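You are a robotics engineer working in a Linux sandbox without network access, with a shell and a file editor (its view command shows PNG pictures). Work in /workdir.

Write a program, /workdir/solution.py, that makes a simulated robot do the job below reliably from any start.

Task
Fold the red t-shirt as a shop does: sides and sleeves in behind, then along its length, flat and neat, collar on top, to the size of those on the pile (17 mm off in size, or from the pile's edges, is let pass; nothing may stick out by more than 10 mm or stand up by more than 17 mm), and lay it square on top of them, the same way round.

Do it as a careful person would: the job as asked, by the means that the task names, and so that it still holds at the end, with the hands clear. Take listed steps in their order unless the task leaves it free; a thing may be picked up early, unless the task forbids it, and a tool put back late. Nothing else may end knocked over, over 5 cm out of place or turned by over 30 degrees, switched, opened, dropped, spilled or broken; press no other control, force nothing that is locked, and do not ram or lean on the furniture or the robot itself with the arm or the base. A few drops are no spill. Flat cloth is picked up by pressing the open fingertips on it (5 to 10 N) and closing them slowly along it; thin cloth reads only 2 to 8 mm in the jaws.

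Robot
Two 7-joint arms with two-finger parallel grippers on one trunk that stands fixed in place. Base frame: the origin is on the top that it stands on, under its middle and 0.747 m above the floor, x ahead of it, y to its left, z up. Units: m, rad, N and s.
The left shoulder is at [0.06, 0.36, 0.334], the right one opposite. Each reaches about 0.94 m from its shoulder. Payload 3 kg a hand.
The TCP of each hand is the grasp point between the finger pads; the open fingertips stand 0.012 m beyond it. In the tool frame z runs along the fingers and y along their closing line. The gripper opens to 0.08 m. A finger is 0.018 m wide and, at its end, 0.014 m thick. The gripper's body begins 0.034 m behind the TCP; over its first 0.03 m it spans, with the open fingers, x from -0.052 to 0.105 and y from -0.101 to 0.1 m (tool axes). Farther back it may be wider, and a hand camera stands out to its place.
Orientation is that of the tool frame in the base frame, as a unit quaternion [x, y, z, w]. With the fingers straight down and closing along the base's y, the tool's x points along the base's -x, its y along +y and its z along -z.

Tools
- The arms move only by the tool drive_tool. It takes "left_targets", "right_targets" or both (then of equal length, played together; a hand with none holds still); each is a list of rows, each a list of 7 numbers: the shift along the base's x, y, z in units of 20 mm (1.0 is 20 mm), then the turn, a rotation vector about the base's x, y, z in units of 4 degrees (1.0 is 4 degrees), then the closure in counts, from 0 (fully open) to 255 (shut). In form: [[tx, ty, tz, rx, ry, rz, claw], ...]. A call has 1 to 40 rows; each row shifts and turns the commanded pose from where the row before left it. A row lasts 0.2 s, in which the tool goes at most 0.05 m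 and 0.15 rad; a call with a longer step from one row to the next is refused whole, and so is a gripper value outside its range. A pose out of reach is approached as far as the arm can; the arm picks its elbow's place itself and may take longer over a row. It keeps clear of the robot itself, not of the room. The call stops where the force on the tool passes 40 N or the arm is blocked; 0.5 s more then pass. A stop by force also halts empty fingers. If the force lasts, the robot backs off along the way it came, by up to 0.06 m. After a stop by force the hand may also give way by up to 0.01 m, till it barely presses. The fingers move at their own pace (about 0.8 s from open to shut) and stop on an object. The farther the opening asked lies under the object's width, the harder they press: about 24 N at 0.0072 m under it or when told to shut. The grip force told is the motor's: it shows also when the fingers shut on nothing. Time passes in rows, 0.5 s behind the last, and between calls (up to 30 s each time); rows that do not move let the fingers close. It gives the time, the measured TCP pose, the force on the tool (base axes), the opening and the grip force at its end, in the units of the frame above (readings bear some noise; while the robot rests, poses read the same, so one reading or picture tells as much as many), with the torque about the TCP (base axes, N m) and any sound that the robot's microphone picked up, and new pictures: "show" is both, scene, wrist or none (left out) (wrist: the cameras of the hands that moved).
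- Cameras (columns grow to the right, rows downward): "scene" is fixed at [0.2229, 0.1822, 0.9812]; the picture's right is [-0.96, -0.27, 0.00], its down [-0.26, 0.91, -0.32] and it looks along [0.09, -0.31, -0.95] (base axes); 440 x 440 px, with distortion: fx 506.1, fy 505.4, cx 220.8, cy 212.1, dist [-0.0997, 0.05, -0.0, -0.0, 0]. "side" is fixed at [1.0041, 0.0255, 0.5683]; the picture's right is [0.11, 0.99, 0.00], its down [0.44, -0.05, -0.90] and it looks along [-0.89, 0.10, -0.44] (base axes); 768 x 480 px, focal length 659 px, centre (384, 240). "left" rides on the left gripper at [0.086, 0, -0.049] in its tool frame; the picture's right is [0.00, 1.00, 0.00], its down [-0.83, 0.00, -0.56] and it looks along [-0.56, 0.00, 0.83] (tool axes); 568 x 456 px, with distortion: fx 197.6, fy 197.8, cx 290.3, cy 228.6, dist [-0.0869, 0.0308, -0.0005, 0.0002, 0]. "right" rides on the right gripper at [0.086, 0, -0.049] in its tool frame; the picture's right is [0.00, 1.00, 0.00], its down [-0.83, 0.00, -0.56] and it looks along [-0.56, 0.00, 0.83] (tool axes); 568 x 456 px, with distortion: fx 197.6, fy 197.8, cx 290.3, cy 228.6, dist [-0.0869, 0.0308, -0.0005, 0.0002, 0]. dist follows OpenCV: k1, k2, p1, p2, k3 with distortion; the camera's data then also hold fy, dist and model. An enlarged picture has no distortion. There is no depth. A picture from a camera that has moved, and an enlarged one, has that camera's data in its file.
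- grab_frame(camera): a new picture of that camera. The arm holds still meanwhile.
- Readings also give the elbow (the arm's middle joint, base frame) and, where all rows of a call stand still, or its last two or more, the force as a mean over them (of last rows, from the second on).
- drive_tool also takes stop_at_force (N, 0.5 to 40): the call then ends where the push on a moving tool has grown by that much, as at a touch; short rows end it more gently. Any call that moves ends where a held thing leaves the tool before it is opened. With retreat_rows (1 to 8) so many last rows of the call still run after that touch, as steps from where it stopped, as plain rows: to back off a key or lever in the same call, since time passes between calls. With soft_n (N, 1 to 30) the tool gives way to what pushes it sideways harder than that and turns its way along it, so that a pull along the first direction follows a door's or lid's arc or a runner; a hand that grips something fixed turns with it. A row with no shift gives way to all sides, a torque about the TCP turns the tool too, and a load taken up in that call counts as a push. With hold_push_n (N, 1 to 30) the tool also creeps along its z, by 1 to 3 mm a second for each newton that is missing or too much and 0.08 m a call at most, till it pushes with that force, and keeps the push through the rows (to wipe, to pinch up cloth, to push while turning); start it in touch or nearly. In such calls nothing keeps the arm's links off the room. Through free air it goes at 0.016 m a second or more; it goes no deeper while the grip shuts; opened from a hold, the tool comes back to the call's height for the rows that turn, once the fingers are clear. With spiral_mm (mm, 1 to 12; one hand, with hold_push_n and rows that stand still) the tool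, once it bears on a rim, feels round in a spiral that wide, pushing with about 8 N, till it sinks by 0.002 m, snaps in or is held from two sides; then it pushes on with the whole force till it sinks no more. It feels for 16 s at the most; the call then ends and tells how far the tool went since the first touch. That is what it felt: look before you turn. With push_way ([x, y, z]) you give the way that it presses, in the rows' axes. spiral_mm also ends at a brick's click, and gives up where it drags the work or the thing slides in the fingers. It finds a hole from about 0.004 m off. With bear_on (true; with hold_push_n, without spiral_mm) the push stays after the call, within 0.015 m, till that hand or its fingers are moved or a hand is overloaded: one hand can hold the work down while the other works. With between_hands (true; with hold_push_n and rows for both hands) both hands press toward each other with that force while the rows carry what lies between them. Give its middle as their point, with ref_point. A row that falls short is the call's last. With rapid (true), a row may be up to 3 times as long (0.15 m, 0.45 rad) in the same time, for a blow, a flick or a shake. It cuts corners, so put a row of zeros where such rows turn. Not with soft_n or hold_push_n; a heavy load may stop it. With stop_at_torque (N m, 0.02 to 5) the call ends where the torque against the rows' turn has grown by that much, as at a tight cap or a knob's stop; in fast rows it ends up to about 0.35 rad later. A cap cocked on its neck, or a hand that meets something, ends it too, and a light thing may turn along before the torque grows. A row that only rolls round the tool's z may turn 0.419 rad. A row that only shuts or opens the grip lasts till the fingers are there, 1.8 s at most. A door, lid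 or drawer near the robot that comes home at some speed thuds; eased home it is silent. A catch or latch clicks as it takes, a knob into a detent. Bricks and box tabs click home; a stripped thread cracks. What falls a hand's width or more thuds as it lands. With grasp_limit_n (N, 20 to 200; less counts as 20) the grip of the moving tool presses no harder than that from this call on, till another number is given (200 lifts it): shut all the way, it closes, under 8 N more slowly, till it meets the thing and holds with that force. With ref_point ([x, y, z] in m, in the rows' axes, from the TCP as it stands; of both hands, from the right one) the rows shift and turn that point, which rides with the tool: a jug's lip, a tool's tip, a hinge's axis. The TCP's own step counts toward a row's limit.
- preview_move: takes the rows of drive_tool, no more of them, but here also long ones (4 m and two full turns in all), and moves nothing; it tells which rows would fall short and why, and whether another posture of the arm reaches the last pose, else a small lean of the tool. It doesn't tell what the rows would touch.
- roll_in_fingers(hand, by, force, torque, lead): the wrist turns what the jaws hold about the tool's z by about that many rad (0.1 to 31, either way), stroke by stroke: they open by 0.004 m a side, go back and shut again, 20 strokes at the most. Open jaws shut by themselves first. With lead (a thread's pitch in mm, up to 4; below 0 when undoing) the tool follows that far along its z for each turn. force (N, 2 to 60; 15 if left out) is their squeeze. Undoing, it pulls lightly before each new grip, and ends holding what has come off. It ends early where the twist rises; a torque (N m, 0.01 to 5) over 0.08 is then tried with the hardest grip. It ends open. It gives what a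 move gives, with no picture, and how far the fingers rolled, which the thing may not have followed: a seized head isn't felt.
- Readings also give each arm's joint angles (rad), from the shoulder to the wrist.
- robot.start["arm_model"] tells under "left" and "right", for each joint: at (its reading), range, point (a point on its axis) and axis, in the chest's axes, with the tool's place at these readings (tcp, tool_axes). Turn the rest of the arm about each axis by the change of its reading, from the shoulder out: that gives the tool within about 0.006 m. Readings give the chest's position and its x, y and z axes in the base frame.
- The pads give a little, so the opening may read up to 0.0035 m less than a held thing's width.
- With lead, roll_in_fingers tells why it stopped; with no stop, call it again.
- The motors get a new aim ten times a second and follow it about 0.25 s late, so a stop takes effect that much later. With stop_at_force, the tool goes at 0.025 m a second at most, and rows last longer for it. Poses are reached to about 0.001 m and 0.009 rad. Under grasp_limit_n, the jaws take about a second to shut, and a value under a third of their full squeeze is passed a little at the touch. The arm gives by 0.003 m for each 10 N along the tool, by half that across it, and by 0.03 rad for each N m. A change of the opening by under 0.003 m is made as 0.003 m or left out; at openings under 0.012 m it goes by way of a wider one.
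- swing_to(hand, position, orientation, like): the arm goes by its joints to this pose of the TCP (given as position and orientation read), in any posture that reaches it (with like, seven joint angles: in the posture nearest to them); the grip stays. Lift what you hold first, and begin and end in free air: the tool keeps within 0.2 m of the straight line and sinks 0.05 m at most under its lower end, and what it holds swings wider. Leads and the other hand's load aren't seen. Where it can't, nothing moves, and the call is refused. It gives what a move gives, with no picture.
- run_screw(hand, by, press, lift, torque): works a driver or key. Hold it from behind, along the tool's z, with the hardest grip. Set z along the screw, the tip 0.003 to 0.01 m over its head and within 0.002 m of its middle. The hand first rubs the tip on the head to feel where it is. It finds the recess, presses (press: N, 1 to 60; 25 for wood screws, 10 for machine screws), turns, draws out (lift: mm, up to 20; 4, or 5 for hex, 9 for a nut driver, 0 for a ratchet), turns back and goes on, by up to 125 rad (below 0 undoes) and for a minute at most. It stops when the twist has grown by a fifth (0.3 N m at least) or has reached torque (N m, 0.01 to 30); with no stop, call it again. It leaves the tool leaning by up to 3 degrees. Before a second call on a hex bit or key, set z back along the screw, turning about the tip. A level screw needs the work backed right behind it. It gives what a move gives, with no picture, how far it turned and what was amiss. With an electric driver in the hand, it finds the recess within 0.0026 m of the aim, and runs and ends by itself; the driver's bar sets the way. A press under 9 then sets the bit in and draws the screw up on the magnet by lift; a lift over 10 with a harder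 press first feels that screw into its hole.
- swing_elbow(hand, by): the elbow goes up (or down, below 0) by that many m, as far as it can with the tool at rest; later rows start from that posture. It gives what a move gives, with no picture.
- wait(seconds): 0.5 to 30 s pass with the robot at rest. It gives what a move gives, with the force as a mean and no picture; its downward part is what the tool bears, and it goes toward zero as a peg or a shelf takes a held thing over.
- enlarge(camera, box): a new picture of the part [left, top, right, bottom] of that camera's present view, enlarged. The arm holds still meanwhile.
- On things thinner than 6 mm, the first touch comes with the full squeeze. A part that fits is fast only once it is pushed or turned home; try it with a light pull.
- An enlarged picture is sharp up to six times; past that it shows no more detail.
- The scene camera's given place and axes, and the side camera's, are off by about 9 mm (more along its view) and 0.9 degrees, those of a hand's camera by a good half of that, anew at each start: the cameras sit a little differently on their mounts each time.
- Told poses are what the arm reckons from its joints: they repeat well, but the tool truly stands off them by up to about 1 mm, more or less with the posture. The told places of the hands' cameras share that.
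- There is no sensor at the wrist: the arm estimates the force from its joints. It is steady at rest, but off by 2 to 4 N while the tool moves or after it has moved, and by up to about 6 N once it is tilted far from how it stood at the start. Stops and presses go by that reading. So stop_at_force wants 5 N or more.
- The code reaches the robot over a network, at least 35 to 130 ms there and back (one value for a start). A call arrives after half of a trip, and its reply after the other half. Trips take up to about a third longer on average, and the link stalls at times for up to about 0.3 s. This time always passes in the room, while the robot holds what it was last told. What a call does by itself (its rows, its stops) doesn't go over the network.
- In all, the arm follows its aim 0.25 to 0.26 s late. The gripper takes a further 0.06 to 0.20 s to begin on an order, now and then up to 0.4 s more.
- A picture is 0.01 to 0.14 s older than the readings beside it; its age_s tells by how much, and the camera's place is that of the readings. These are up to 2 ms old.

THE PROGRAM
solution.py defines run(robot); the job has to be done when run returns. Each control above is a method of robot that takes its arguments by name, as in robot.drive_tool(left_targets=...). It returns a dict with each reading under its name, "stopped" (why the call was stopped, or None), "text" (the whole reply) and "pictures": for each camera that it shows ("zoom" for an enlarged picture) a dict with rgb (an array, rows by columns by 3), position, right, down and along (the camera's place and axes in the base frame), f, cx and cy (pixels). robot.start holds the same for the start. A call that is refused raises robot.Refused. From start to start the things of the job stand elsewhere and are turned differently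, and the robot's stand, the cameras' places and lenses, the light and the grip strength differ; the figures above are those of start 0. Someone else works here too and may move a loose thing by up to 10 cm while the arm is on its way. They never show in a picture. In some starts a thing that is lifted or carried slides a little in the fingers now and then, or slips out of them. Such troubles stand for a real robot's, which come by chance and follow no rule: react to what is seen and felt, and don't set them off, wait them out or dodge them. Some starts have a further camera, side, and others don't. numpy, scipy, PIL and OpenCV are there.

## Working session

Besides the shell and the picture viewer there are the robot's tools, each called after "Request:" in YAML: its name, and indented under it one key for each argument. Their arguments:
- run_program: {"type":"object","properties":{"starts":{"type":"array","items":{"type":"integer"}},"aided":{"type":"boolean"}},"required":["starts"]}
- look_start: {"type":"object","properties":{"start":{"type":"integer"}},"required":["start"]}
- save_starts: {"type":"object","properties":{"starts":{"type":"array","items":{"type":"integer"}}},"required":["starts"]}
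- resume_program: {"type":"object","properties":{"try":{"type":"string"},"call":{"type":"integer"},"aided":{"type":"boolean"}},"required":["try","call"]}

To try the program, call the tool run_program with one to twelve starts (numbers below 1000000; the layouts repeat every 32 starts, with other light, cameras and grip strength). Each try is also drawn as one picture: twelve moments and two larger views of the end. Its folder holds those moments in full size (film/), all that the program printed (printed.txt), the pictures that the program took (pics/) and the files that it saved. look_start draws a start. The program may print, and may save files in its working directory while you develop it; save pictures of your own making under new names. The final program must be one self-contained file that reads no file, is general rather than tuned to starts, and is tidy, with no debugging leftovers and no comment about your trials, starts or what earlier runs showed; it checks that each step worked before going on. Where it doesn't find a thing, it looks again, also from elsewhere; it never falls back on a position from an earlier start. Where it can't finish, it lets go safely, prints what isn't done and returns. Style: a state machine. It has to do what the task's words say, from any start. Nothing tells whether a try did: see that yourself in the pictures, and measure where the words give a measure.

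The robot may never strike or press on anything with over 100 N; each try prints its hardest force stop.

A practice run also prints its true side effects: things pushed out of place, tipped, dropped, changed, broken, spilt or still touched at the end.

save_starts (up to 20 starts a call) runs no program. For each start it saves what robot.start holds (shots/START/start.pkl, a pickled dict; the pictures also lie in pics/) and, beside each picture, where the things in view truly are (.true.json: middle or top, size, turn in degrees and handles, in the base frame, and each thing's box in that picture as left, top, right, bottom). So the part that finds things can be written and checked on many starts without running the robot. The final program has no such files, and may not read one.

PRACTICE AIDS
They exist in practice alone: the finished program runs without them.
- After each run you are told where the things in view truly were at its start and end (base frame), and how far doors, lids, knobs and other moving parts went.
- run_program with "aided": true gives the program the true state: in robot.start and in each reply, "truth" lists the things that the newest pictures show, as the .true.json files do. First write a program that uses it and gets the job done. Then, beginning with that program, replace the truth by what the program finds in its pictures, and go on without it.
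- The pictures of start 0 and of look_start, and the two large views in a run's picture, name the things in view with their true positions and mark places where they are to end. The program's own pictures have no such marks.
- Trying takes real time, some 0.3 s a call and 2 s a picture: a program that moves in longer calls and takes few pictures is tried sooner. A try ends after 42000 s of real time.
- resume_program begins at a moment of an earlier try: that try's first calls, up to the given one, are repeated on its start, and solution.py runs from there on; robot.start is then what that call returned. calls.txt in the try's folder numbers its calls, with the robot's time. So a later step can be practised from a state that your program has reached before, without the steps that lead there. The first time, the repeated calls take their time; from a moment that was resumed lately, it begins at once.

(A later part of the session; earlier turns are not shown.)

```bash
mkdir -p /tmp/w; cd /workdir/dev; wc -l m*.py; cat m00_head.py m10_motion.py
```

```text
   63 m00_head.py
  435 m10_motion.py
   83 m20_camera.py
  240 m30_sight.py
  281 m40_hands.py
  346 m50_job.py
   12 map1.py
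   10 mk.py
 1470 total
import itertools
import math

import cv2
import numpy as np
from scipy import ndimage, optimize
from scipy.spatial.transform import Rotation

HANDS = ("left", "right")
OTHER = {"left": "right", "right": "left"}
SIDE = {"left": 1.0, "right": -1.0}
UP = np.array([0.0, 0.0, 1.0])
SHUT = 255


class Trouble(Exception):
    """A step did not work out; the message says what is amiss."""


class NoWay(Trouble):
    """A planned move is out of reach or not clear."""


class Lost(Trouble):
    """The t-shirt is not where the hands look for it."""


class Untidy(Trouble):
    """The folds came out so badly that the t-shirt has to be spread out again."""


def unit(v):
    v = np.asarray(v, float)
    return v / max(np.linalg.norm(v), 1e-9)


def norm(v):
    return float(np.linalg.norm(v))


def perp(v):
    return np.array([-v[1], v[0]])


def heading(v):
    return math.degrees(math.atan2(v[1], v[0]))


def direction(degrees):
    return np.array([math.cos(math.radians(degrees)), math.sin(math.radians(degrees))])


def wrap(degrees):
    return (degrees + 180.0) % 360.0 - 180.0


def at(xy, z):
    return np.array([xy[0], xy[1], z], float)


def claw_for(opening):
    return int(round(SHUT * (1.0 - opening / 0.08)))



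# ----------------------------------------------------------------------------------------------
# Arms: kinematics, clearance and motion
#
# A pose is six numbers: the place of the fingertips, then yaw, pitch and roll in degrees. With all
# angles zero the fingers point down and close along y, and the camera is on the side of the robot.
# Pitch tips the wrist away from the camera, roll tips it along the closing line.
# ----------------------------------------------------------------------------------------------

FINGER_END = 0.012
FINGERS_DOWN = np.diag([-1.0, 1.0, -1.0])
# Balls round the wrist, gripper, camera and fingers, in the tool frame: x, y, z, radius.
HAND_BALLS = np.array([
    [0, 0, -0.235, 0.055], [0, 0, -0.185, 0.055], [0, 0, -0.13, 0.062],
    [0, 0.07, -0.068, 0.038], [0, -0.07, -0.068, 0.038], [0, 0.025, -0.068, 0.038],
    [0, -0.025, -0.068, 0.038], [-0.032, 0, -0.066, 0.026], [0.05, 0, -0.08, 0.025],
    [0.086, 0, -0.058, 0.025], [0, 0.03, -0.015, 0.024], [0, -0.03, -0.015, 0.024]])
# The lowest corners of the gripper's body and camera, in the tool frame.
HAND_CORNERS = np.array([[x, side * y, -0.034] for side in (1, -1)
                         for x, y in ((-0.052, 0.02), (-0.025, 0.1), (0.025, 0.1), (0.105, 0.025))])
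LINK_RADII = np.array([0.085, 0.075, 0.07, 0.07, 0.07, 0.068, 0.068, 0.068, 0.065] + [0.052] * 6)
BALL_RADII = np.concatenate([LINK_RADII, HAND_BALLS[:, 3]])
BALL_LINKS = [0, 0, 0, 0, 1, 1, 2, 2, 3] + [4] * 6 + [6] * len(HAND_BALLS)
COLUMN, MOVING, HAND = slice(0, 4), slice(4, None), slice(len(LINK_RADII), None)
# The camera mast on the robot's stand, as balls: x, y, z, radius.
MAST_BALLS = np.array([[0, 0, 0.03, 0.06], [0.03, 0, 0.09, 0.04]]
                      + [[-0.02 - 0.1 * z, 0, z, 0.04] for z in np.arange(0.12, 0.95, 0.07)])


def rotation(poses):
    """Orientation matrices of poses."""
    angles = np.asarray(poses)[..., 3:] * [1, 1, -1]
    matrices = Rotation.from_euler("ZYX", angles.reshape(-1, 3), degrees=True).as_matrix() @ FINGERS_DOWN
    return matrices.reshape(angles.shape[:-1] + (3, 3))


def ball_gap(a, radii_a, b, radii_b):
    """Least gap between two sets of balls; leading axes are kept."""
    square = (a * a).sum(-1)[..., :, None] + (b * b).sum(-1)[..., None, :] - 2 * a @ np.swapaxes(b, -1, -2)
    return (np.sqrt(np.maximum(square, 0)) - radii_a[:, None] - radii_b).min(axis=(-1, -2))


class Arm:
    """Kinematics of one arm, from the model that the robot tells. Works on many postures at once."""

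    def __init__(self, model, chest):
        self.zero = np.array(model["at"])
        self.limits = np.array(model["range"])
        self.limits[[3, 5], 0] = 0.75, 0.05  # a stretched elbow or wrist counts as a joint's end
        points, axes = np.array(model["point"]) + chest, np.array([unit(a) for a in model["axis"]])
        self.foot, self.sense = points[0, :2], np.sign(axes[0, 2])
        self.joints = np.stack([np.c_[points, np.ones(7)], np.c_[axes, np.zeros(7)]], -1)
        self.twists = np.zeros((7, 4, 4))
        self.twists[:, :3, :3] = np.cross(np.eye(3), axes[:, None])
        self.twists[:, :3, 3] = np.cross(points, axes)
        self.squares = self.twists @ self.twists
        self.tool = np.eye(4)
        self.tool[:3, :3] = Rotation.from_matrix(np.array(model["tool_axes"]).T).as_matrix()
        self.tool[:3, 3] = np.array(model["tcp"]) + chest
        shoulder, elbow, wrist = points[1], points[3], points[4]
        fore = axes[4] * np.sign(axes[4] @ (wrist - elbow))
        balls = [at(shoulder, 0.08), at(shoulder, 0.2), shoulder + 0.055 * axes[1], shoulder - 0.055 * axes[1],
                 (shoulder + points[2]) / 2, 0.8 * points[2] + 0.2 * shoulder,
                 elbow + 0.045 * axes[3], elbow - 0.045 * axes[3], wrist - 0.27 * fore]
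        balls += [wrist - back * fore + side * wide * axes[5]
                  for back, wide in ((0.17, 0.05), (0.085, 0.065), (0.0, 0.065)) for side in (1, -1)]
        balls += list(self.tool[:3, 3] + HAND_BALLS[:, :3] @ self.tool[:3, :3].T)
        self.ball_points = np.c_[balls, np.ones(len(balls))][..., None]

    def frames(self, q):
        turned = (q - self.zero)[..., None, None]
        frames = np.eye(4) + np.sin(turned) * self.twists + (1 - np.cos(turned)) * self.squares
        for i in range(1, 7):
            frames[..., i, :, :] = frames[..., i - 1, :, :] @ frames[..., i, :, :]
        return frames

    def balls(self, q):
        return (self.frames(q)[..., BALL_LINKS, :3, :] @ self.ball_points)[..., 0]

    def slack(self, q):
        """How far each joint is from its nearer end."""
        return np.minimum(q - self.limits[:, 0], self.limits[:, 1] - q)

    def follow(self, q, paths, rounds):
        """Joint angles along paths of poses, reached by the least joint motion as the robot does it."""
        rots = rotation(paths)
        places = paths[..., :3] - FINGER_END * rots[..., 2]
        q = np.tile(q, (len(paths), 1))
        joints, misses = np.empty(paths.shape[:2] + (7,)), np.empty(paths.shape[:2])
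        for step in range(paths.shape[1]):
            for _ in range(rounds):
                frames = self.frames(q)
                tool = frames[:, 6] @ self.tool
                spin = rots[:, step] @ np.swapaxes(tool[:, :3, :3], 1, 2)
                error = np.concatenate([places[:, step] - tool[:, :3, 3],
                                        (spin[:, [2, 0, 1], [1, 2, 0]] - spin[:, [1, 2, 0], [2, 0, 1]]) / 2], 1)
                lines = frames[:, :, :3] @ self.joints
                lever, axes = tool[:, None, :3, 3] - lines[..., 0], lines[..., 1]
                jacobian = np.concatenate([axes[..., [1, 2, 0]] * lever[..., [2, 0, 1]]
                                           - axes[..., [2, 0, 1]] * lever[..., [1, 2, 0]], axes], 2)
                pull = np.linalg.solve(np.swapaxes(jacobian, 1, 2) @ jacobian + 1e-4 * np.eye(6), error[..., None])
                q = q + np.clip((jacobian @ pull)[..., 0], -0.6, 0.6)
            joints[:, step], misses[:, step] = q, np.linalg.norm(error, axis=1)
        return joints, misses

    def posture(self, pose, swivel=0.0):
        """Easy joint angles for a pose, with the elbow swung aside by about so many rad."""
        bearing = heading(pose[:2] - self.foot)
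        roll = self.limits[6].mean() + math.radians(
            wrap(self.sense * (bearing - pose[3]) - math.degrees(self.limits[6].mean())))
        seed = np.array([self.sense * math.radians(bearing) - 0.9 * swivel, 0.3, swivel, 2.2, 0.0, 1.0, roll])
        return self.follow(seed, pose[None, None], 12)[0][0, 0]


class Way:
    """A waypoint of one hand.

    Without a place the hand stays where it is. Without a yaw it keeps the one it has, plus spin.
    give tells by how many degrees yaw, pitch and roll may depart from these wishes at little cost;
    with give=None the whole orientation stays as it was, but for spin.
    """

    def __init__(self, tip=None, yaw=None, pitch=0.0, roll=0.0, give=None, spin=0.0, claw=None, rows=1, speed=0.24):
        self.tip, self.yaw, self.pitch, self.roll, self.give = tip, yaw, pitch, roll, give
        self.spin, self.claw, self.rows, self.speed = spin, claw, rows, speed


EXACT, FREE, LEVEL = (0, 0, 0), (60, 40, 30), (25, 30, 0)
# First guesses of the search for orientations: shares of the give in yaw, pitch and roll of both hands.
SCATTER = np.random.default_rng(0).normal(0.0, 0.5, (48, 6))


def rest_place(hand):
    return np.array([0.42, 0.2 * SIDE[hand], 0.36])


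class Stance:
    """What a hand is told, and the joint angles that go with it."""

    def __init__(self, pose, claw, q):
        self.pose, self.claw, self.q = pose, claw, q


class Plan:
    """The chosen one of several moves: its number, cost and waypoints, and the stances at the first of them."""

    def __init__(self, index, cost, ways, first):
        self.index, self.cost, self.ways, self.first = index, cost, ways, first


class Body:
    """Moves the hands along waypoints, choosing their orientations so that the arms reach and keep clear."""

    def __init__(self, robot):
        self.robot = robot
        chest = np.array(robot.start["chest position"])
        self.arms = {h: Arm(robot.start["arm_model"][h], chest) for h in HANDS}
        self.walls = [(np.array([-1.0, 0.0]), 0.2)]
        self.table = 0.0
        self.pile = None
        self.last = robot.start
        self.now = {h: Stance(np.zeros(6), 0 if self.opening(h) > 0.02 else SHUT, None) for h in HANDS}
        self.take_reading(robot.start, HANDS)

    def opening(self, hand):
        return self.last[hand + "_opening"]

    def tip(self, hand):
        """The measured place of the fingertips."""
        along = Rotation.from_quat(self.last[hand + "_orientation"]).apply(UP)
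        return np.array(self.last[hand + "_position"]) + FINGER_END * along

    def take_reading(self, reply, reset=()):
        self.last = reply
        for hand, old in self.now.items():
            pose = old.pose
            if hand in reset:
                matrix = Rotation.from_quat(reply[hand + "_orientation"]).as_matrix() @ FINGERS_DOWN
                yaw, pitch, roll = Rotation.from_matrix(matrix).as_euler("ZYX", degrees=True)
                pose = np.r_[self.tip(hand), pose[3] + wrap(yaw - pose[3]), pitch, -roll]
            self.now[hand] = Stance(pose, old.claw, np.array(reply[hand + "_joint angles"]))

    def room(self, balls):
        """The gaps from an arm's balls to the walls, to the mast and from its hand to its own column."""
        moving, radii = balls[..., MOVING, :], BALL_RADII[MOVING]
        gaps = [(far - moving[..., :2] @ normal - radii).min(-1) for normal, far in self.walls]
        gaps.append(ball_gap(moving, radii, MAST_BALLS[:, :3], MAST_BALLS[:, 3]))
        gaps.append(ball_gap(balls[..., HAND, :], BALL_RADII[HAND], balls[..., COLUMN, :], BALL_RADII[COLUMN]))
        return np.stack(gaps, -1)

    def margins(self, paths, start, rounds):
        """Follows paths on the model. Gives the joint angles and, for each step, what is left to each limit."""
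        joints, balls, left = {}, {}, {}
        for hand, arm in self.arms.items():
            if hand not in paths:
                balls[hand] = arm.balls(start[hand].q)
                continue
            q, misses = arm.follow(start[hand].q, paths[hand], rounds)
            joints[hand], balls[hand] = q, arm.balls(q)
            corners = paths[hand][..., None, :3] + (HAND_CORNERS - FINGER_END * UP) @ np.swapaxes(
                rotation(paths[hand]), -1, -2)
            floor = corners[..., 2] - np.minimum(self.table, paths[hand][..., 2:3])
            if self.pile is not None:
                floor = np.minimum(floor, self.pile.distance(corners))
            left.update({(hand, "reach"): arm.slack(q), (hand, "aim"): -misses[..., None],
                         (hand, "room"): self.room(balls[hand]), (hand, "floor"): floor})
        left["other", "room"] = ball_gap(balls["left"], BALL_RADII, balls["right"], BALL_RADII)[..., None]
        return joints, left

    def keys(self, hand, pose, ways):
        """The wished poses from this one on, and for each open choice how it changes them."""
        poses, choices = [pose], []
        for i, way in enumerate(ways, 1):
            pose = pose.copy()
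            pose[:3] = pose[:3] if way.tip is None else way.tip
            pose[3] = (pose[3] if way.yaw is None else way.yaw) + way.spin
            if way.give is not None:
                outward = pose[:2] - self.arms[hand].foot
                lean = np.interp(norm(outward), [0.15, 0.22, 0.32, 0.45, 0.7, 0.8, 0.9], [40, 28, 14, 0, 0, -15, -45])
                easy = lean * direction(heading(outward) - pose[3]) * (np.array(way.give[1:]) >= 20)
                pose[4:] = easy + [way.pitch, way.roll]
                for column, give in enumerate(way.give, 3):
                    if give:
                        effect = np.zeros((len(ways) + 1, 6))
                        for j in range(i, len(ways) + 1):
                            later = ways[j - 1]
                            if j > i and (later.yaw is not None if column == 3 else later.give is not None):
                                break
                            effect[j, column] = give
                        choices.append((column - 3, effect))
            poses.append(pose)
        return np.array(poses), choices

    @staticmethod
    def blend(counts):
        """The matrix that spreads key poses evenly over so many steps each."""
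        marks = np.concatenate([i + np.arange(1, n + 1) / n for i, n in enumerate(counts)])
        return np.maximum(0, 1 - np.abs(marks[:, None] - np.arange(len(counts) + 1)))

    @staticmethod
    def evened(ways):
        length = max(len(w) for w in ways.values())
        return {h: list(w) + [Way()] * (length - len(w)) for h, w in ways.items()}

    def arrange(self, ways, start=None, rounds=7):
        """Settles the open orientations. Gives the cost and waypoints with nothing left open."""
        start, ways = start or self.now, self.evened(ways)
        keys, effects = {}, []
        for hand in ways:
            keys[hand], choices = self.keys(hand, start[hand].pose, ways[hand])
            effects += [(hand, *choice) for choice in choices]
        count = len(effects)
        basis = {h: np.array([e * (owner == h) for owner, _, e in effects]).reshape(count, *keys[h].shape) for h in ways}
        steps = np.max([np.maximum(np.linalg.norm(np.diff(k[:, :3], axis=0), axis=1) / 0.07,
                                   np.abs(np.diff(k[:, 3:], axis=0)).max(axis=1) / 25) for k in keys.values()], axis=0)
        opened = np.any([[bool(w.give and any(w.give)) for w in ways[h]] for h in ways], axis=0)
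        blend = self.blend(np.maximum(np.ceil(steps), 1 + opened).astype(int))
        wanted = {"reach": (0.18, 0.06), "aim": (-0.02, 0.01), "room": (0.035, 0.012), "floor": (0.014, 0.005)}

        def strains(x):
            paths = {h: blend @ (keys[h] + np.tensordot(x, basis[h], 1)) for h in ways}
            joints, left = self.margins(paths, start, 2)
            parts = [np.maximum(0, wanted[kind][0] - value) / wanted[kind][1] for (_, kind), value in left.items()]
            for hand, q in joints.items():
                parts += [np.diff(q, axis=1) / 1.2, q[:, -1:, 2] / 1.5]
            return np.concatenate([x] + [p.reshape(len(x), -1) for p in parts], axis=1)

        x = np.zeros(count)
        cost = float((strains(x[None]) ** 2).sum())
        if cost > 12 and count:
            groups = [3 * HANDS.index(hand) + column for hand, column, _ in effects]
            trials = np.vstack([x, SCATTER[:, groups]])
            costs = (strains(trials) ** 2).sum(axis=1)
            x, cost = trials[costs.argmin()], float(costs.min())
        for _ in range(rounds if count and cost > 1 else 0):
            probe = strains(x + np.vstack([np.zeros(count), 0.02 * np.eye(count)]))
            slope = (probe[1:] - probe[0]) / 0.02
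            trials = np.array([x - np.linalg.solve(slope @ slope.T + damping * np.eye(count), slope @ probe[0])
                               for damping in (0.0, 1.0, 4.0, 16.0, 64.0, 256.0, 2000.0, 20000.0)])
            costs = (strains(trials) ** 2).sum(axis=1)
            gain = cost - costs.min()
            if gain > 0:
                x, cost = trials[costs.argmin()], float(costs.min())
            if gain < 0.05 + 0.01 * cost:
                break
        settled = {}
        for hand in ways:
            poses = (keys[hand] + np.tensordot(x, basis[hand], 1))[1:]
            settled[hand] = [Way(p[:3], *p[3:], EXACT, claw=w.claw, rows=w.rows, speed=w.speed)
                             for p, w in zip(poses, ways[hand])]
        return cost, settled

    def rows(self, ways, start=None, strict=False):
        """One stance for each row of the move, checked on the model. Raises NoWay.

        Unless strict, a limit that is passed already at the start may stay so.
        """
        start, ways = start or self.now, self.evened(ways)
        keys = {h: self.keys(h, start[h].pose, w)[0] for h, w in ways.items()}
        counts = np.max([[max(way.rows, norm(step[:3]) / (0.2 * way.speed), norm(step[3:]) / 8.0) - 1e-6
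                          for way, step in zip(ways[h], np.diff(keys[h], axis=0))] for h in ways], axis=0)
        counts = np.ceil(counts).astype(int)
        paths = {h: np.vstack([k[:1], self.blend(counts) @ k])[None] for h, k in keys.items()}
        joints, left = self.margins(paths, start, 3)
        least = {"reach": (0.03, 0.01), "aim": (-0.006, 0.0), "room": (0.008, 0.002), "floor": (0.002, 0.002)}
        for (hand, kind), value in left.items():
            bound, play = least[kind]
            short = (value[0] < (bound if strict else np.minimum(bound, value[0, 0] - play))).any(axis=1)
            if short.any():
                place = paths.get(hand, next(iter(paths.values())))[0, short.argmax(), :3]
                raise NoWay(f"not enough {kind} for the {hand} arm near {np.round(place, 2)}")
        stances = {}
        for hand in ways:
            claw, claws = start[hand].claw, []
            for way, n in zip(ways[hand], counts):
                claw = claw if way.claw is None else way.claw
                claws += [claw] * n
            stances[hand] = [Stance(*s) for s in zip(paths[hand][0, 1:], claws, joints[hand][0, 1:])]
        return stances

    def foresee(self, ways, start=None):
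        """The stances of both hands after these waypoints. Raises NoWay."""
        start = start or self.now
        stances = self.rows(ways, start)
        return {h: stances[h][-1] if h in stances else start[h] for h in HANDS}

    def plan(self, options, enough=14.0):
        """The easiest of several moves that begin with the hands empty, from any posture. Raises NoWay."""
        best, why = None, NoWay("there is no move to choose from")
        for swivel in (0.0, 0.5, -0.5):
            for index, ways in enumerate(options):
                start = dict(self.now)
                for hand, (first, *_) in ways.items():
                    pose = self.keys(hand, start[hand].pose, [first])[0][1]
                    start[hand] = Stance(pose, start[hand].claw, self.arms[hand].posture(pose, swivel))
                cost, settled = self.arrange(ways, start)
                if best is None or cost < best.cost:
                    try:
                        start = self.foresee({h: w[:1] for h, w in settled.items()}, start)
                        self.rows(settled, start, strict=True)
                    except NoWay as refusal:
                        why = refusal
                        continue
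                    best = Plan(index, cost, settled, {h: start[h] for h in ways})
                    if cost < enough:
                        return best
            if best is not None and best.cost < 4 * enough:
                break
        if best is None:
            raise why
        return best

    def swing_room(self, hand, q, others):
        """The least clearance while one arm swings by its joints to these angles."""
        arm, other = self.arms[hand], OTHER[hand]
        balls = arm.balls(np.linspace(self.now[hand].q, q, 14)[1:])
        gaps = [self.room(balls).min(), (balls[:, HAND, 2] - BALL_RADII[HAND]).min() - self.table - 0.05,
                ball_gap(balls, BALL_RADII, self.arms[other].balls(others[other].q), BALL_RADII).min()]
        return min(gaps)

    def begin(self, plan):
        """Takes the hands to a plan's first waypoints: straight where that leaves the arms at ease, else by swings."""
        for hand, stance in plan.first.items():
            self.now[hand].pose[3] += 360 * round((stance.pose[3] - self.now[hand].pose[3]) / 360)

        def least_room(order):
            stances = dict(self.now)
            gaps = []
            for hand in order:
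                gaps.append(self.swing_room(hand, plan.first[hand].q, stances))
                stances[hand] = plan.first[hand]
            return min(gaps)

        order = max(itertools.permutations(plan.first), key=least_room)
        can_swing = least_room(order) > 0.003
        try:
            self.rows(plan.ways)
            if not can_swing or self.arrange(plan.ways)[0] < 1.3 * plan.cost + 8:
                return self.move({h: w[:1] for h, w in plan.ways.items()})
        except NoWay:
            if not can_swing:
                return self.begin_from_afar(plan)
        return self.swing(plan.first, order)

    def begin_from_afar(self, plan):
        """Draws the hands back into the open, takes up a plan's postures there and goes on to its first waypoints."""
        outward = {h: [Way(rest_place(h))] for h in plan.first}
        stances = self.foresee(outward, {**self.now, **plan.first})
        return (self.move({h: [Way(rest_place(h), give=FREE)] for h in plan.first}) or self.swing(stances, plan.first)
                or self.move({h: w[:1] for h, w in plan.ways.items()}))

    def swing(self, stances, order):
        for hand in order:
            pose, matrix = stances[hand].pose, rotation(stances[hand].pose)
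            try:
                reply = self.robot.swing_to(hand=hand, position=(pose[:3] - FINGER_END * matrix[:, 2]).tolist(),
                                            orientation=Rotation.from_matrix(matrix).as_quat().tolist(),
                                            like=stances[hand].q.tolist())
            except self.robot.Refused as refusal:
                raise NoWay(f"the {hand} arm can't swing there") from refusal
            self.now[hand].pose = pose.copy()
            self.take_reading(reply, (hand,))
            if reply["stopped"]:
                return reply["stopped"]
        return None

    def move(self, ways, **options):
        """Drives the hands along the waypoints. Gives the reason where the move was stopped, else None."""
        if any(w.give and any(w.give) for hand in ways for w in ways[hand]):
            ways = self.arrange(ways)[1]
        stances = self.rows(ways)
        length = len(next(iter(stances.values())))
        for first in range(0, length, 40):
            call = {k: v for k, v in options.items() if k != "show" or first + 40 >= length}
            for hand in ways:
                part = [self.now[hand]] + stances[hand][first:first + 40]
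                poses = np.array([s.pose for s in part])
                rots = rotation(poses)
                shifts = np.diff(poses[:, :3] - FINGER_END * rots[..., 2], axis=0)
                spins = Rotation.from_matrix(rots[1:] @ np.swapaxes(rots[:-1], 1, 2)).as_rotvec()
                if np.linalg.norm(shifts, axis=1).max() > 0.0499 or np.linalg.norm(spins, axis=1).max() > 0.149:
                    call["rapid"] = True
                call[hand + "_targets"] = [[*map(float, shift / 0.02), *map(float, np.degrees(spin) / 4), int(s.claw)]
                                           for shift, spin, s in zip(shifts, spins, part[1:])]
                self.now[hand] = part[-1]
            reply = self.robot.drive_tool(**call)
            unsure = reply["stopped"] or "hold_push_n" in options or "out of reach" in reply["text"]
            self.take_reading(reply, tuple(ways) if unsure else ())
            if reply["stopped"]:
                return reply["stopped"]
        return None

    def wait(self, seconds):
        self.take_reading(self.robot.wait(seconds=seconds))
```

```bash
cd /workdir/dev; cat m20_camera.py m30_sight.py
```

```text
# ----------------------------------------------------------------------------------------------
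# Pictures
# ----------------------------------------------------------------------------------------------

class Picture:
    """A picture with the data of its camera."""

    def __init__(self, data):
        self.rgb = np.ascontiguousarray(data["rgb"], np.uint8)
        self.position = np.array(data["position"], float)
        self.axes = np.array([data["right"], data["down"], data["along"]], float)
        self.focal = np.array([data["f"], data.get("fy", data["f"])], float)
        self.centre = np.array([data["cx"], data["cy"]], float)
        self.dist = np.array(data.get("dist", np.zeros(5)), float)
        self.size = np.array(self.rgb.shape[1::-1])

    def project(self, points):
        local = (np.asarray(points, float) - self.position) @ self.axes.T
        depth = np.maximum(local[..., 2], 1e-3)
        x, y = local[..., 0] / depth, local[..., 1] / depth
        k1, k2, p1, p2, k3 = self.dist
        r2 = x * x + y * y
        gain = 1 + r2 * (k1 + r2 * (k2 + r2 * k3))
        bent = np.stack([x * gain + 2 * p1 * x * y + p2 * (r2 + 2 * x * x),
                         y * gain + p1 * (r2 + 2 * y * y) + 2 * p2 * x * y], -1)
        return np.where(((local[..., 2] > 0.01) & (r2 < 6))[..., None], bent * self.focal + self.centre, -1e4)

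    def unhidden(self, points):
        """Which of these points a hand's camera sees clear of its own fingers."""
        local = (points - self.position) @ self.axes.T
        return local[..., 1] < 0.26 * local[..., 2]

    def on_plane(self, points, height):
        """Where the lines of sight through these points meet the level plane at that height."""
        rays = np.asarray(points, float) - self.position
        return self.position[:2] + rays[..., :2] * ((height - self.position[2]) / rays[..., 2:3])


class Grid:
    """Square cells on a level plane; rows run along the base's x and columns along its y."""

    def __init__(self, low, high, cell):
        self.low, self.cell = np.array(low, float), cell
        self.shape = tuple(int(round(n)) for n in (np.array(high) - self.low) / cell)
        self.xy = self.low + np.moveaxis(np.indices(self.shape), 0, -1) * cell

    def index(self, xy):
        return (np.asarray(xy, float) - self.low) / self.cell

    def sample(self, layer, xy, outside=0.0):
        where = self.index(xy)
        return ndimage.map_coordinates(layer, [where[..., 0], where[..., 1]], order=1, cval=outside)

    def disc(self, radius):
        n = 2 * max(1, int(round(radius / self.cell))) + 1
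        return cv2.getStructuringElement(cv2.MORPH_ELLIPSE, (n, n))

    def flatten(self, picture, height):
        """The picture as it lies on the plane, and which cells it covers."""
        pixels = picture.project(np.dstack([self.xy, np.full(self.shape, height)])).astype(np.float32)
        seen = ((pixels >= 1) & (pixels < picture.size - 2)).all(axis=2)
        return cv2.remap(picture.rgb, pixels[..., 0], pixels[..., 1], cv2.INTER_LINEAR), seen

def camera_shift(picture, pose):
    """How far a hand's camera sits off its told place, in tool axes, going by the ends of the dark open fingers."""
    rim = [[[0.008, side * y, -0.0025], [0.001, 0, 0.001]] for side in (1, -1) for y in np.linspace(0.043, 0.051, 5)]
    rim += [[[x, side * 0.04, -0.0025], [0, -side * 0.0014, 0]] for side in (1, -1) for x in np.linspace(-0.007, 0, 5)]
    rim, outward = np.moveaxis(rim, 1, 0)
    shade = cv2.GaussianBlur(np.log(picture.rgb.mean(axis=2) + 10), (0, 0), 0.006 * picture.focal[0])

    def shades(points):
        pixels = picture.project(pose[:3] + points @ rotation(pose).T)
        return ndimage.map_coordinates(shade, [pixels[..., 1], pixels[..., 0]], order=1, mode="nearest")

    shift = np.zeros(3)
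    for reach, count in ((0.015, 21), (0.002, 15)):
        shifts = shift + np.array(list(itertools.product(np.linspace(-reach, reach, count), repeat=3)))[:, None]
        contrasts = np.minimum(shades(rim + outward - shifts) - shades(rim - outward - shifts), 1.2).mean(axis=1)
        shift = shifts[contrasts.argmax(), 0]
    return shift if contrasts.max() > 0.3 else np.zeros(3)




def tones(rgb, ground):
    """The colours in units of the table top's, which is the bright part of the given cells."""
    values = rgb[ground].astype(np.float32)
    white = np.median(values[values[:, 1] >= np.percentile(values[:, 1], 80)], axis=0)
    return np.moveaxis((cv2.GaussianBlur(rgb.astype(np.float32), (0, 0), 0.7) + 3) / (white + 3), 2, 0)


def is_red(red, green, blue):
    return (red > 1.32 * green) & (red > 1.28 * blue) & (green < 1.9 * blue)


def is_blue(red, green, blue):
    return (blue > 1.35 * red) & (blue > 1.16 * green)


def largest_patch(mask):
    """The largest connected part of a mask, with its holes filled."""
    mask = cv2.morphologyEx(mask.astype(np.uint8), cv2.MORPH_OPEN, np.ones((3, 3), np.uint8))
    contours = cv2.findContours(mask, cv2.RETR_EXTERNAL, cv2.CHAIN_APPROX_SIMPLE)[0]
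    patch = np.zeros_like(mask)
    if contours:
        cv2.drawContours(patch, [max(contours, key=cv2.contourArea)], 0, 1, -1)
    return patch > 0


# ----------------------------------------------------------------------------------------------
# Shapes
#
# A place on a shirt is two numbers: how far up from the hem, and how far to the left of the middle.
# ----------------------------------------------------------------------------------------------

BODY, LENGTH = 0.156, 0.436
SLEEVE_TIP = np.array([0.33, 0.248])
HALF_SHIRT = np.array([[0, BODY], [0.253, BODY], [0.25, 0.199], SLEEVE_TIP, [0.384, 0.16], [0.421, 0.07],
                       [LENGTH, 0.054], [0.425, 0.03]])
PACKET = np.array([0.229, 0.189])


def pattern(right=-1.0, left=1.0, bottom=0.0):
    """Points evenly spread round a t-shirt that is cut off at these lines."""
    corners = np.vstack([HALF_SHIRT, HALF_SHIRT[::-1] * [1, -1]])
    for column, bound, sign in ((1, right, 1), (1, left, -1), (0, bottom, 1)):
        kept = []
        for a, b in zip(corners, np.roll(corners, -1, axis=0)):
            in_a, in_b = sign * (a[column] - bound), sign * (b[column] - bound)
            kept += [a] if in_a >= 0 else []
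            kept += [a + (b - a) * in_a / (in_a - in_b)] if in_a * in_b < 0 else []
        corners = np.array(kept)
    corners = np.vstack([corners, corners[:1]])
    run = np.r_[0, np.cumsum(np.linalg.norm(np.diff(corners, axis=0), axis=1))]
    marks = np.arange(0, run[-1], 0.006)
    return np.c_[np.interp(marks, run, corners[:, 0]), np.interp(marks, run, corners[:, 1])]


def packet_pattern():
    """Points round a folded t-shirt, counted from the middle of its fold."""
    return pattern(-PACKET[1] / 2, PACKET[1] / 2, LENGTH - PACKET[0]) - [LENGTH - PACKET[0], 0]


class Frame:
    """A shirt's own axes on the table: the origin, the heading from hem to collar, and the scales."""

    def __init__(self, origin, angle, scale=(1.0, 1.0)):
        self.origin, self.angle, self.scale = np.array(origin, float), float(angle), np.array(scale, float)
        self.axes = np.array([direction(angle), direction(angle + 90)])

    def place(self, own):
        return self.origin + (np.asarray(own, float) * self.scale) @ self.axes

    def own(self, xy):
        return (np.asarray(xy, float)[..., :2] - self.origin) @ self.axes.T / self.scale


class Outline:
    """A patch of one colour on a level plane, as far as all the pictures agree on it."""

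    def __init__(self, pictures, colour, height, table, grid):
        self.grid, self.height = grid, height
        on_table = table.inset(grid.xy) > 0.002
        self.seen, coloured, ruled_out = np.zeros((3, *grid.shape), bool)
        for picture in pictures:
            rgb, seen = grid.flatten(picture, height)
            seen &= on_table & picture.unhidden(np.dstack([grid.xy, np.full(grid.shape, height)]))
            if seen.any():
                mask = seen & colour(*tones(rgb, seen))
                coloured |= mask
                ruled_out |= seen & ~ndimage.binary_fill_holes(mask)
                self.seen |= seen
        self.mask = largest_patch(self.seen & ~ruled_out)
        self.area = self.mask.sum() * grid.cell ** 2
        self.printed = (self.mask & ~coloured).sum() * grid.cell ** 2
        self.points = grid.xy[self.mask]
        self.middle = self.points.mean(axis=0) if self.area else None
        inside, outside, in_view = (cv2.distanceTransform(m.astype(np.uint8), cv2.DIST_L2, 5)
                                    for m in (self.mask | ~self.seen, ~self.mask, self.seen))
        self.depths = grid.cell * np.where(self.mask, inside - 0.5, 0.5 - outside)
        self.in_view = grid.cell * in_view

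    def depth(self, xy):
        """How far inside the patch these places are."""
        return self.grid.sample(self.depths, xy, -0.1)

    def shows(self, xy):
        return self.grid.sample(self.in_view, xy) > 0.006

    def agreement(self, xy, within=0.007):
        """For each of these places, how well it lies on the outline, from 0 to 1; unseen ones count a half."""
        return np.where(self.shows(xy), np.exp(-(self.depth(xy) / within) ** 2), 0.5)

    def refine(self, frame, points):
        """The frame near this one in which the points lie best on the outline."""
        middle = points.mean(axis=0)

        def framed(x):
            trial = Frame((0, 0), frame.angle + 300 * x[2], frame.scale * (1 + 5 * x[3:]))
            return Frame(frame.place(middle) + x[:2] - trial.place(middle), trial.angle, trial.scale)

        def gaps(x):
            trial = framed(x)
            xy = trial.place(points)
            return np.r_[self.depth(xy) * self.shows(xy), np.repeat(0.015 * (trial.scale - 1), 8)]

        x = np.zeros(5)
        for softness in (0.01, 0.003):
            x = optimize.least_squares(gaps, x, loss="cauchy", f_scale=softness, x_scale=0.01, max_nfev=15).x
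        return framed(x)

    def fit(self, points, angles=range(0, 360, 4)):
        """The frame in which a pattern lies best on the outline, going by its lower edge."""
        angles, cells, bottom = np.array(angles, float), self.points[::5], points[:, 0].min()
        low = points[points[:, 0] < bottom + 0.1, 1]
        frames = []
        for angle in angles:
            own = Frame((0, 0), angle).own(cells)
            edge = np.percentile(own[:, 0], 2) - 0.006
            across = np.percentile(own[own[:, 0] < edge + 0.1, 1], [2, 98]).mean()
            frames.append(Frame(Frame((0, 0), angle).place([edge - bottom, across - (low.min() + low.max()) / 2]), angle))
        scores = np.array([self.agreement(f.place(points), 0.014).mean() for f in frames])
        best = []
        while len(best) < 4 and scores.max() > 0:
            best.append(self.refine(frames[scores.argmax()], points))
            scores[np.abs(wrap(angles - angles[scores.argmax()])) < 25] = 0
        return max(best, key=lambda f: self.agreement(f.place(points), 0.005).mean() - np.abs(f.scale - 1).sum())

    def tip(self, place, inset):
        """A place to pinch the corner near this place, and the heading in which that corner points."""
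        near = self.points[np.linalg.norm(self.points - place, axis=1) < 0.04]
        outward = unit(place - near.mean(axis=0))
        return place - inset * outward, heading(outward)

    def edge(self, frame, axis, side, first, last):
        """The frame's own places on the edge that faces along one of its axes, from first to last on the other."""
        own = frame.own(self.points)
        slices = [own[np.abs(own[:, 1 - axis] - mark) < 0.003] for mark in np.arange(first, last, 0.006)]
        places = np.reshape([cells[np.argmax(side * cells[:, axis])] for cells in slices if len(cells)], (-1, 2))
        places = places[self.shows(frame.place(places))]
        if len(places) < len(slices) / 3:
            raise Untidy("the t-shirt has lost its shape")
        return places

    def farthest(self, place):
        return self.points[np.linalg.norm(self.points - place, axis=1).argmax()]


# ----------------------------------------------------------------------------------------------
# The table and the pile
# ----------------------------------------------------------------------------------------------

# The plates under the arms: the middle of the left one, and half their size.
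PLATE, PLATE_HALF = np.array([0.03, 0.36]), np.array([0.13, 0.10])


def box_distance(offsets, half):
    beyond = np.abs(offsets) - half
    return np.linalg.norm(np.maximum(beyond, 0), axis=-1) + np.minimum(beyond.max(axis=-1), 0)


class Table:
    """The top that the robot stands on: its height, its front edge and its sides."""

    def __init__(self, pictures):
        self.height = -0.005
        grid, slopes = Grid((-0.1, -0.9), (0.9, 0.9), 0.004), []
        for picture in pictures:
            rgb, seen = grid.flatten(picture, self.height)
            tone = cv2.GaussianBlur(np.log(rgb.astype(np.float32) + 12), (0, 0), 1.0)
            slopes.append((*np.gradient(tone, axis=(0, 1)), cv2.erode(seen.astype(np.uint8), grid.disc(0.012))))

        def nearest_edge(angles, fars, along):
            """Heading and distance of the nearest long straight edge, and how clear it is."""
            score = np.zeros((len(angles), len(fars)))
            for row, normal in zip(score, map(direction, angles)):
                cells = np.round(grid.index(fars[:, None, None] * normal + along[:, None] * perp(normal))).astype(int)
                cells = tuple(np.moveaxis(np.clip(cells, 0, np.array(grid.shape) - 1), 2, 0))
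                edges = [(np.linalg.norm(dx[cells] * normal[0] + dy[cells] * normal[1], axis=-1)
                          - 2 * np.linalg.norm(dy[cells] * normal[0] - dx[cells] * normal[1], axis=-1)) * seen[cells]
                         for dx, dy, seen in slopes]
                row += np.clip(np.max(edges, axis=0) / 0.06, 0, 1).mean(axis=1)
            profile = score.max(axis=0)
            first = int(np.argmax(profile > 0.7 * profile.max()))
            peak = first + int(np.argmax(profile[first:first + 8]))
            return angles[np.argmax(score[:, peak])], fars[peak], profile[peak]

        angle, self.far, _ = nearest_edge(np.arange(-45, 45.1), np.arange(0.24, 0.86, 0.004), np.arange(-0.42, 0.421, 0.012))
        self.normal, self.sides = direction(angle), []
        for side in (1, -1):
            outward = side * perp(self.normal)
            least = PLATE * [1, side] @ outward + 0.08
            _, far, clear = nearest_edge([heading(outward)], np.arange(least + 0.03, 0.82, 0.004),
                                         -side * (self.far - np.arange(0.02, 0.3, 0.008)))
            self.sides.append((outward, far if clear > 0.6 else least))

    def inset(self, xy):
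        return self.far - np.asarray(xy)[..., :2] @ self.normal


class Pile:
    """The folded shirts: the height of their top, and its frame with the origin in the middle of the fold."""

    def __init__(self, pictures, table):
        wide = Grid((-0.1, -0.85), (0.8, 0.85), 0.005)
        found = max((Outline([p], is_blue, table.height + 0.05, table, wide) for p in pictures), key=lambda o: o.area)
        if found.area < 0.02:
            raise Trouble("the pile is not in sight")
        grid = Grid(found.middle - 0.22, found.middle + 0.22, 0.002)
        self.top = table.height + 0.063
        outline = Outline(pictures, is_blue, self.top - 0.008, table, grid)
        points = packet_pattern()
        frame = outline.fit(points)
        self.match = outline.agreement(frame.place(points)).mean()
        self.frame, self.size = Frame(frame.origin, frame.angle), PACKET * frame.scale
        self.middle = self.frame.place([self.size[0] / 2, 0])

    def beside(self, xy):
        return box_distance(self.frame.own(xy) - [self.size[0] / 2, 0], self.size / 2 + 0.008)

    def distance(self, points):
        return np.maximum(self.beside(points), points[..., 2] - self.top)
```

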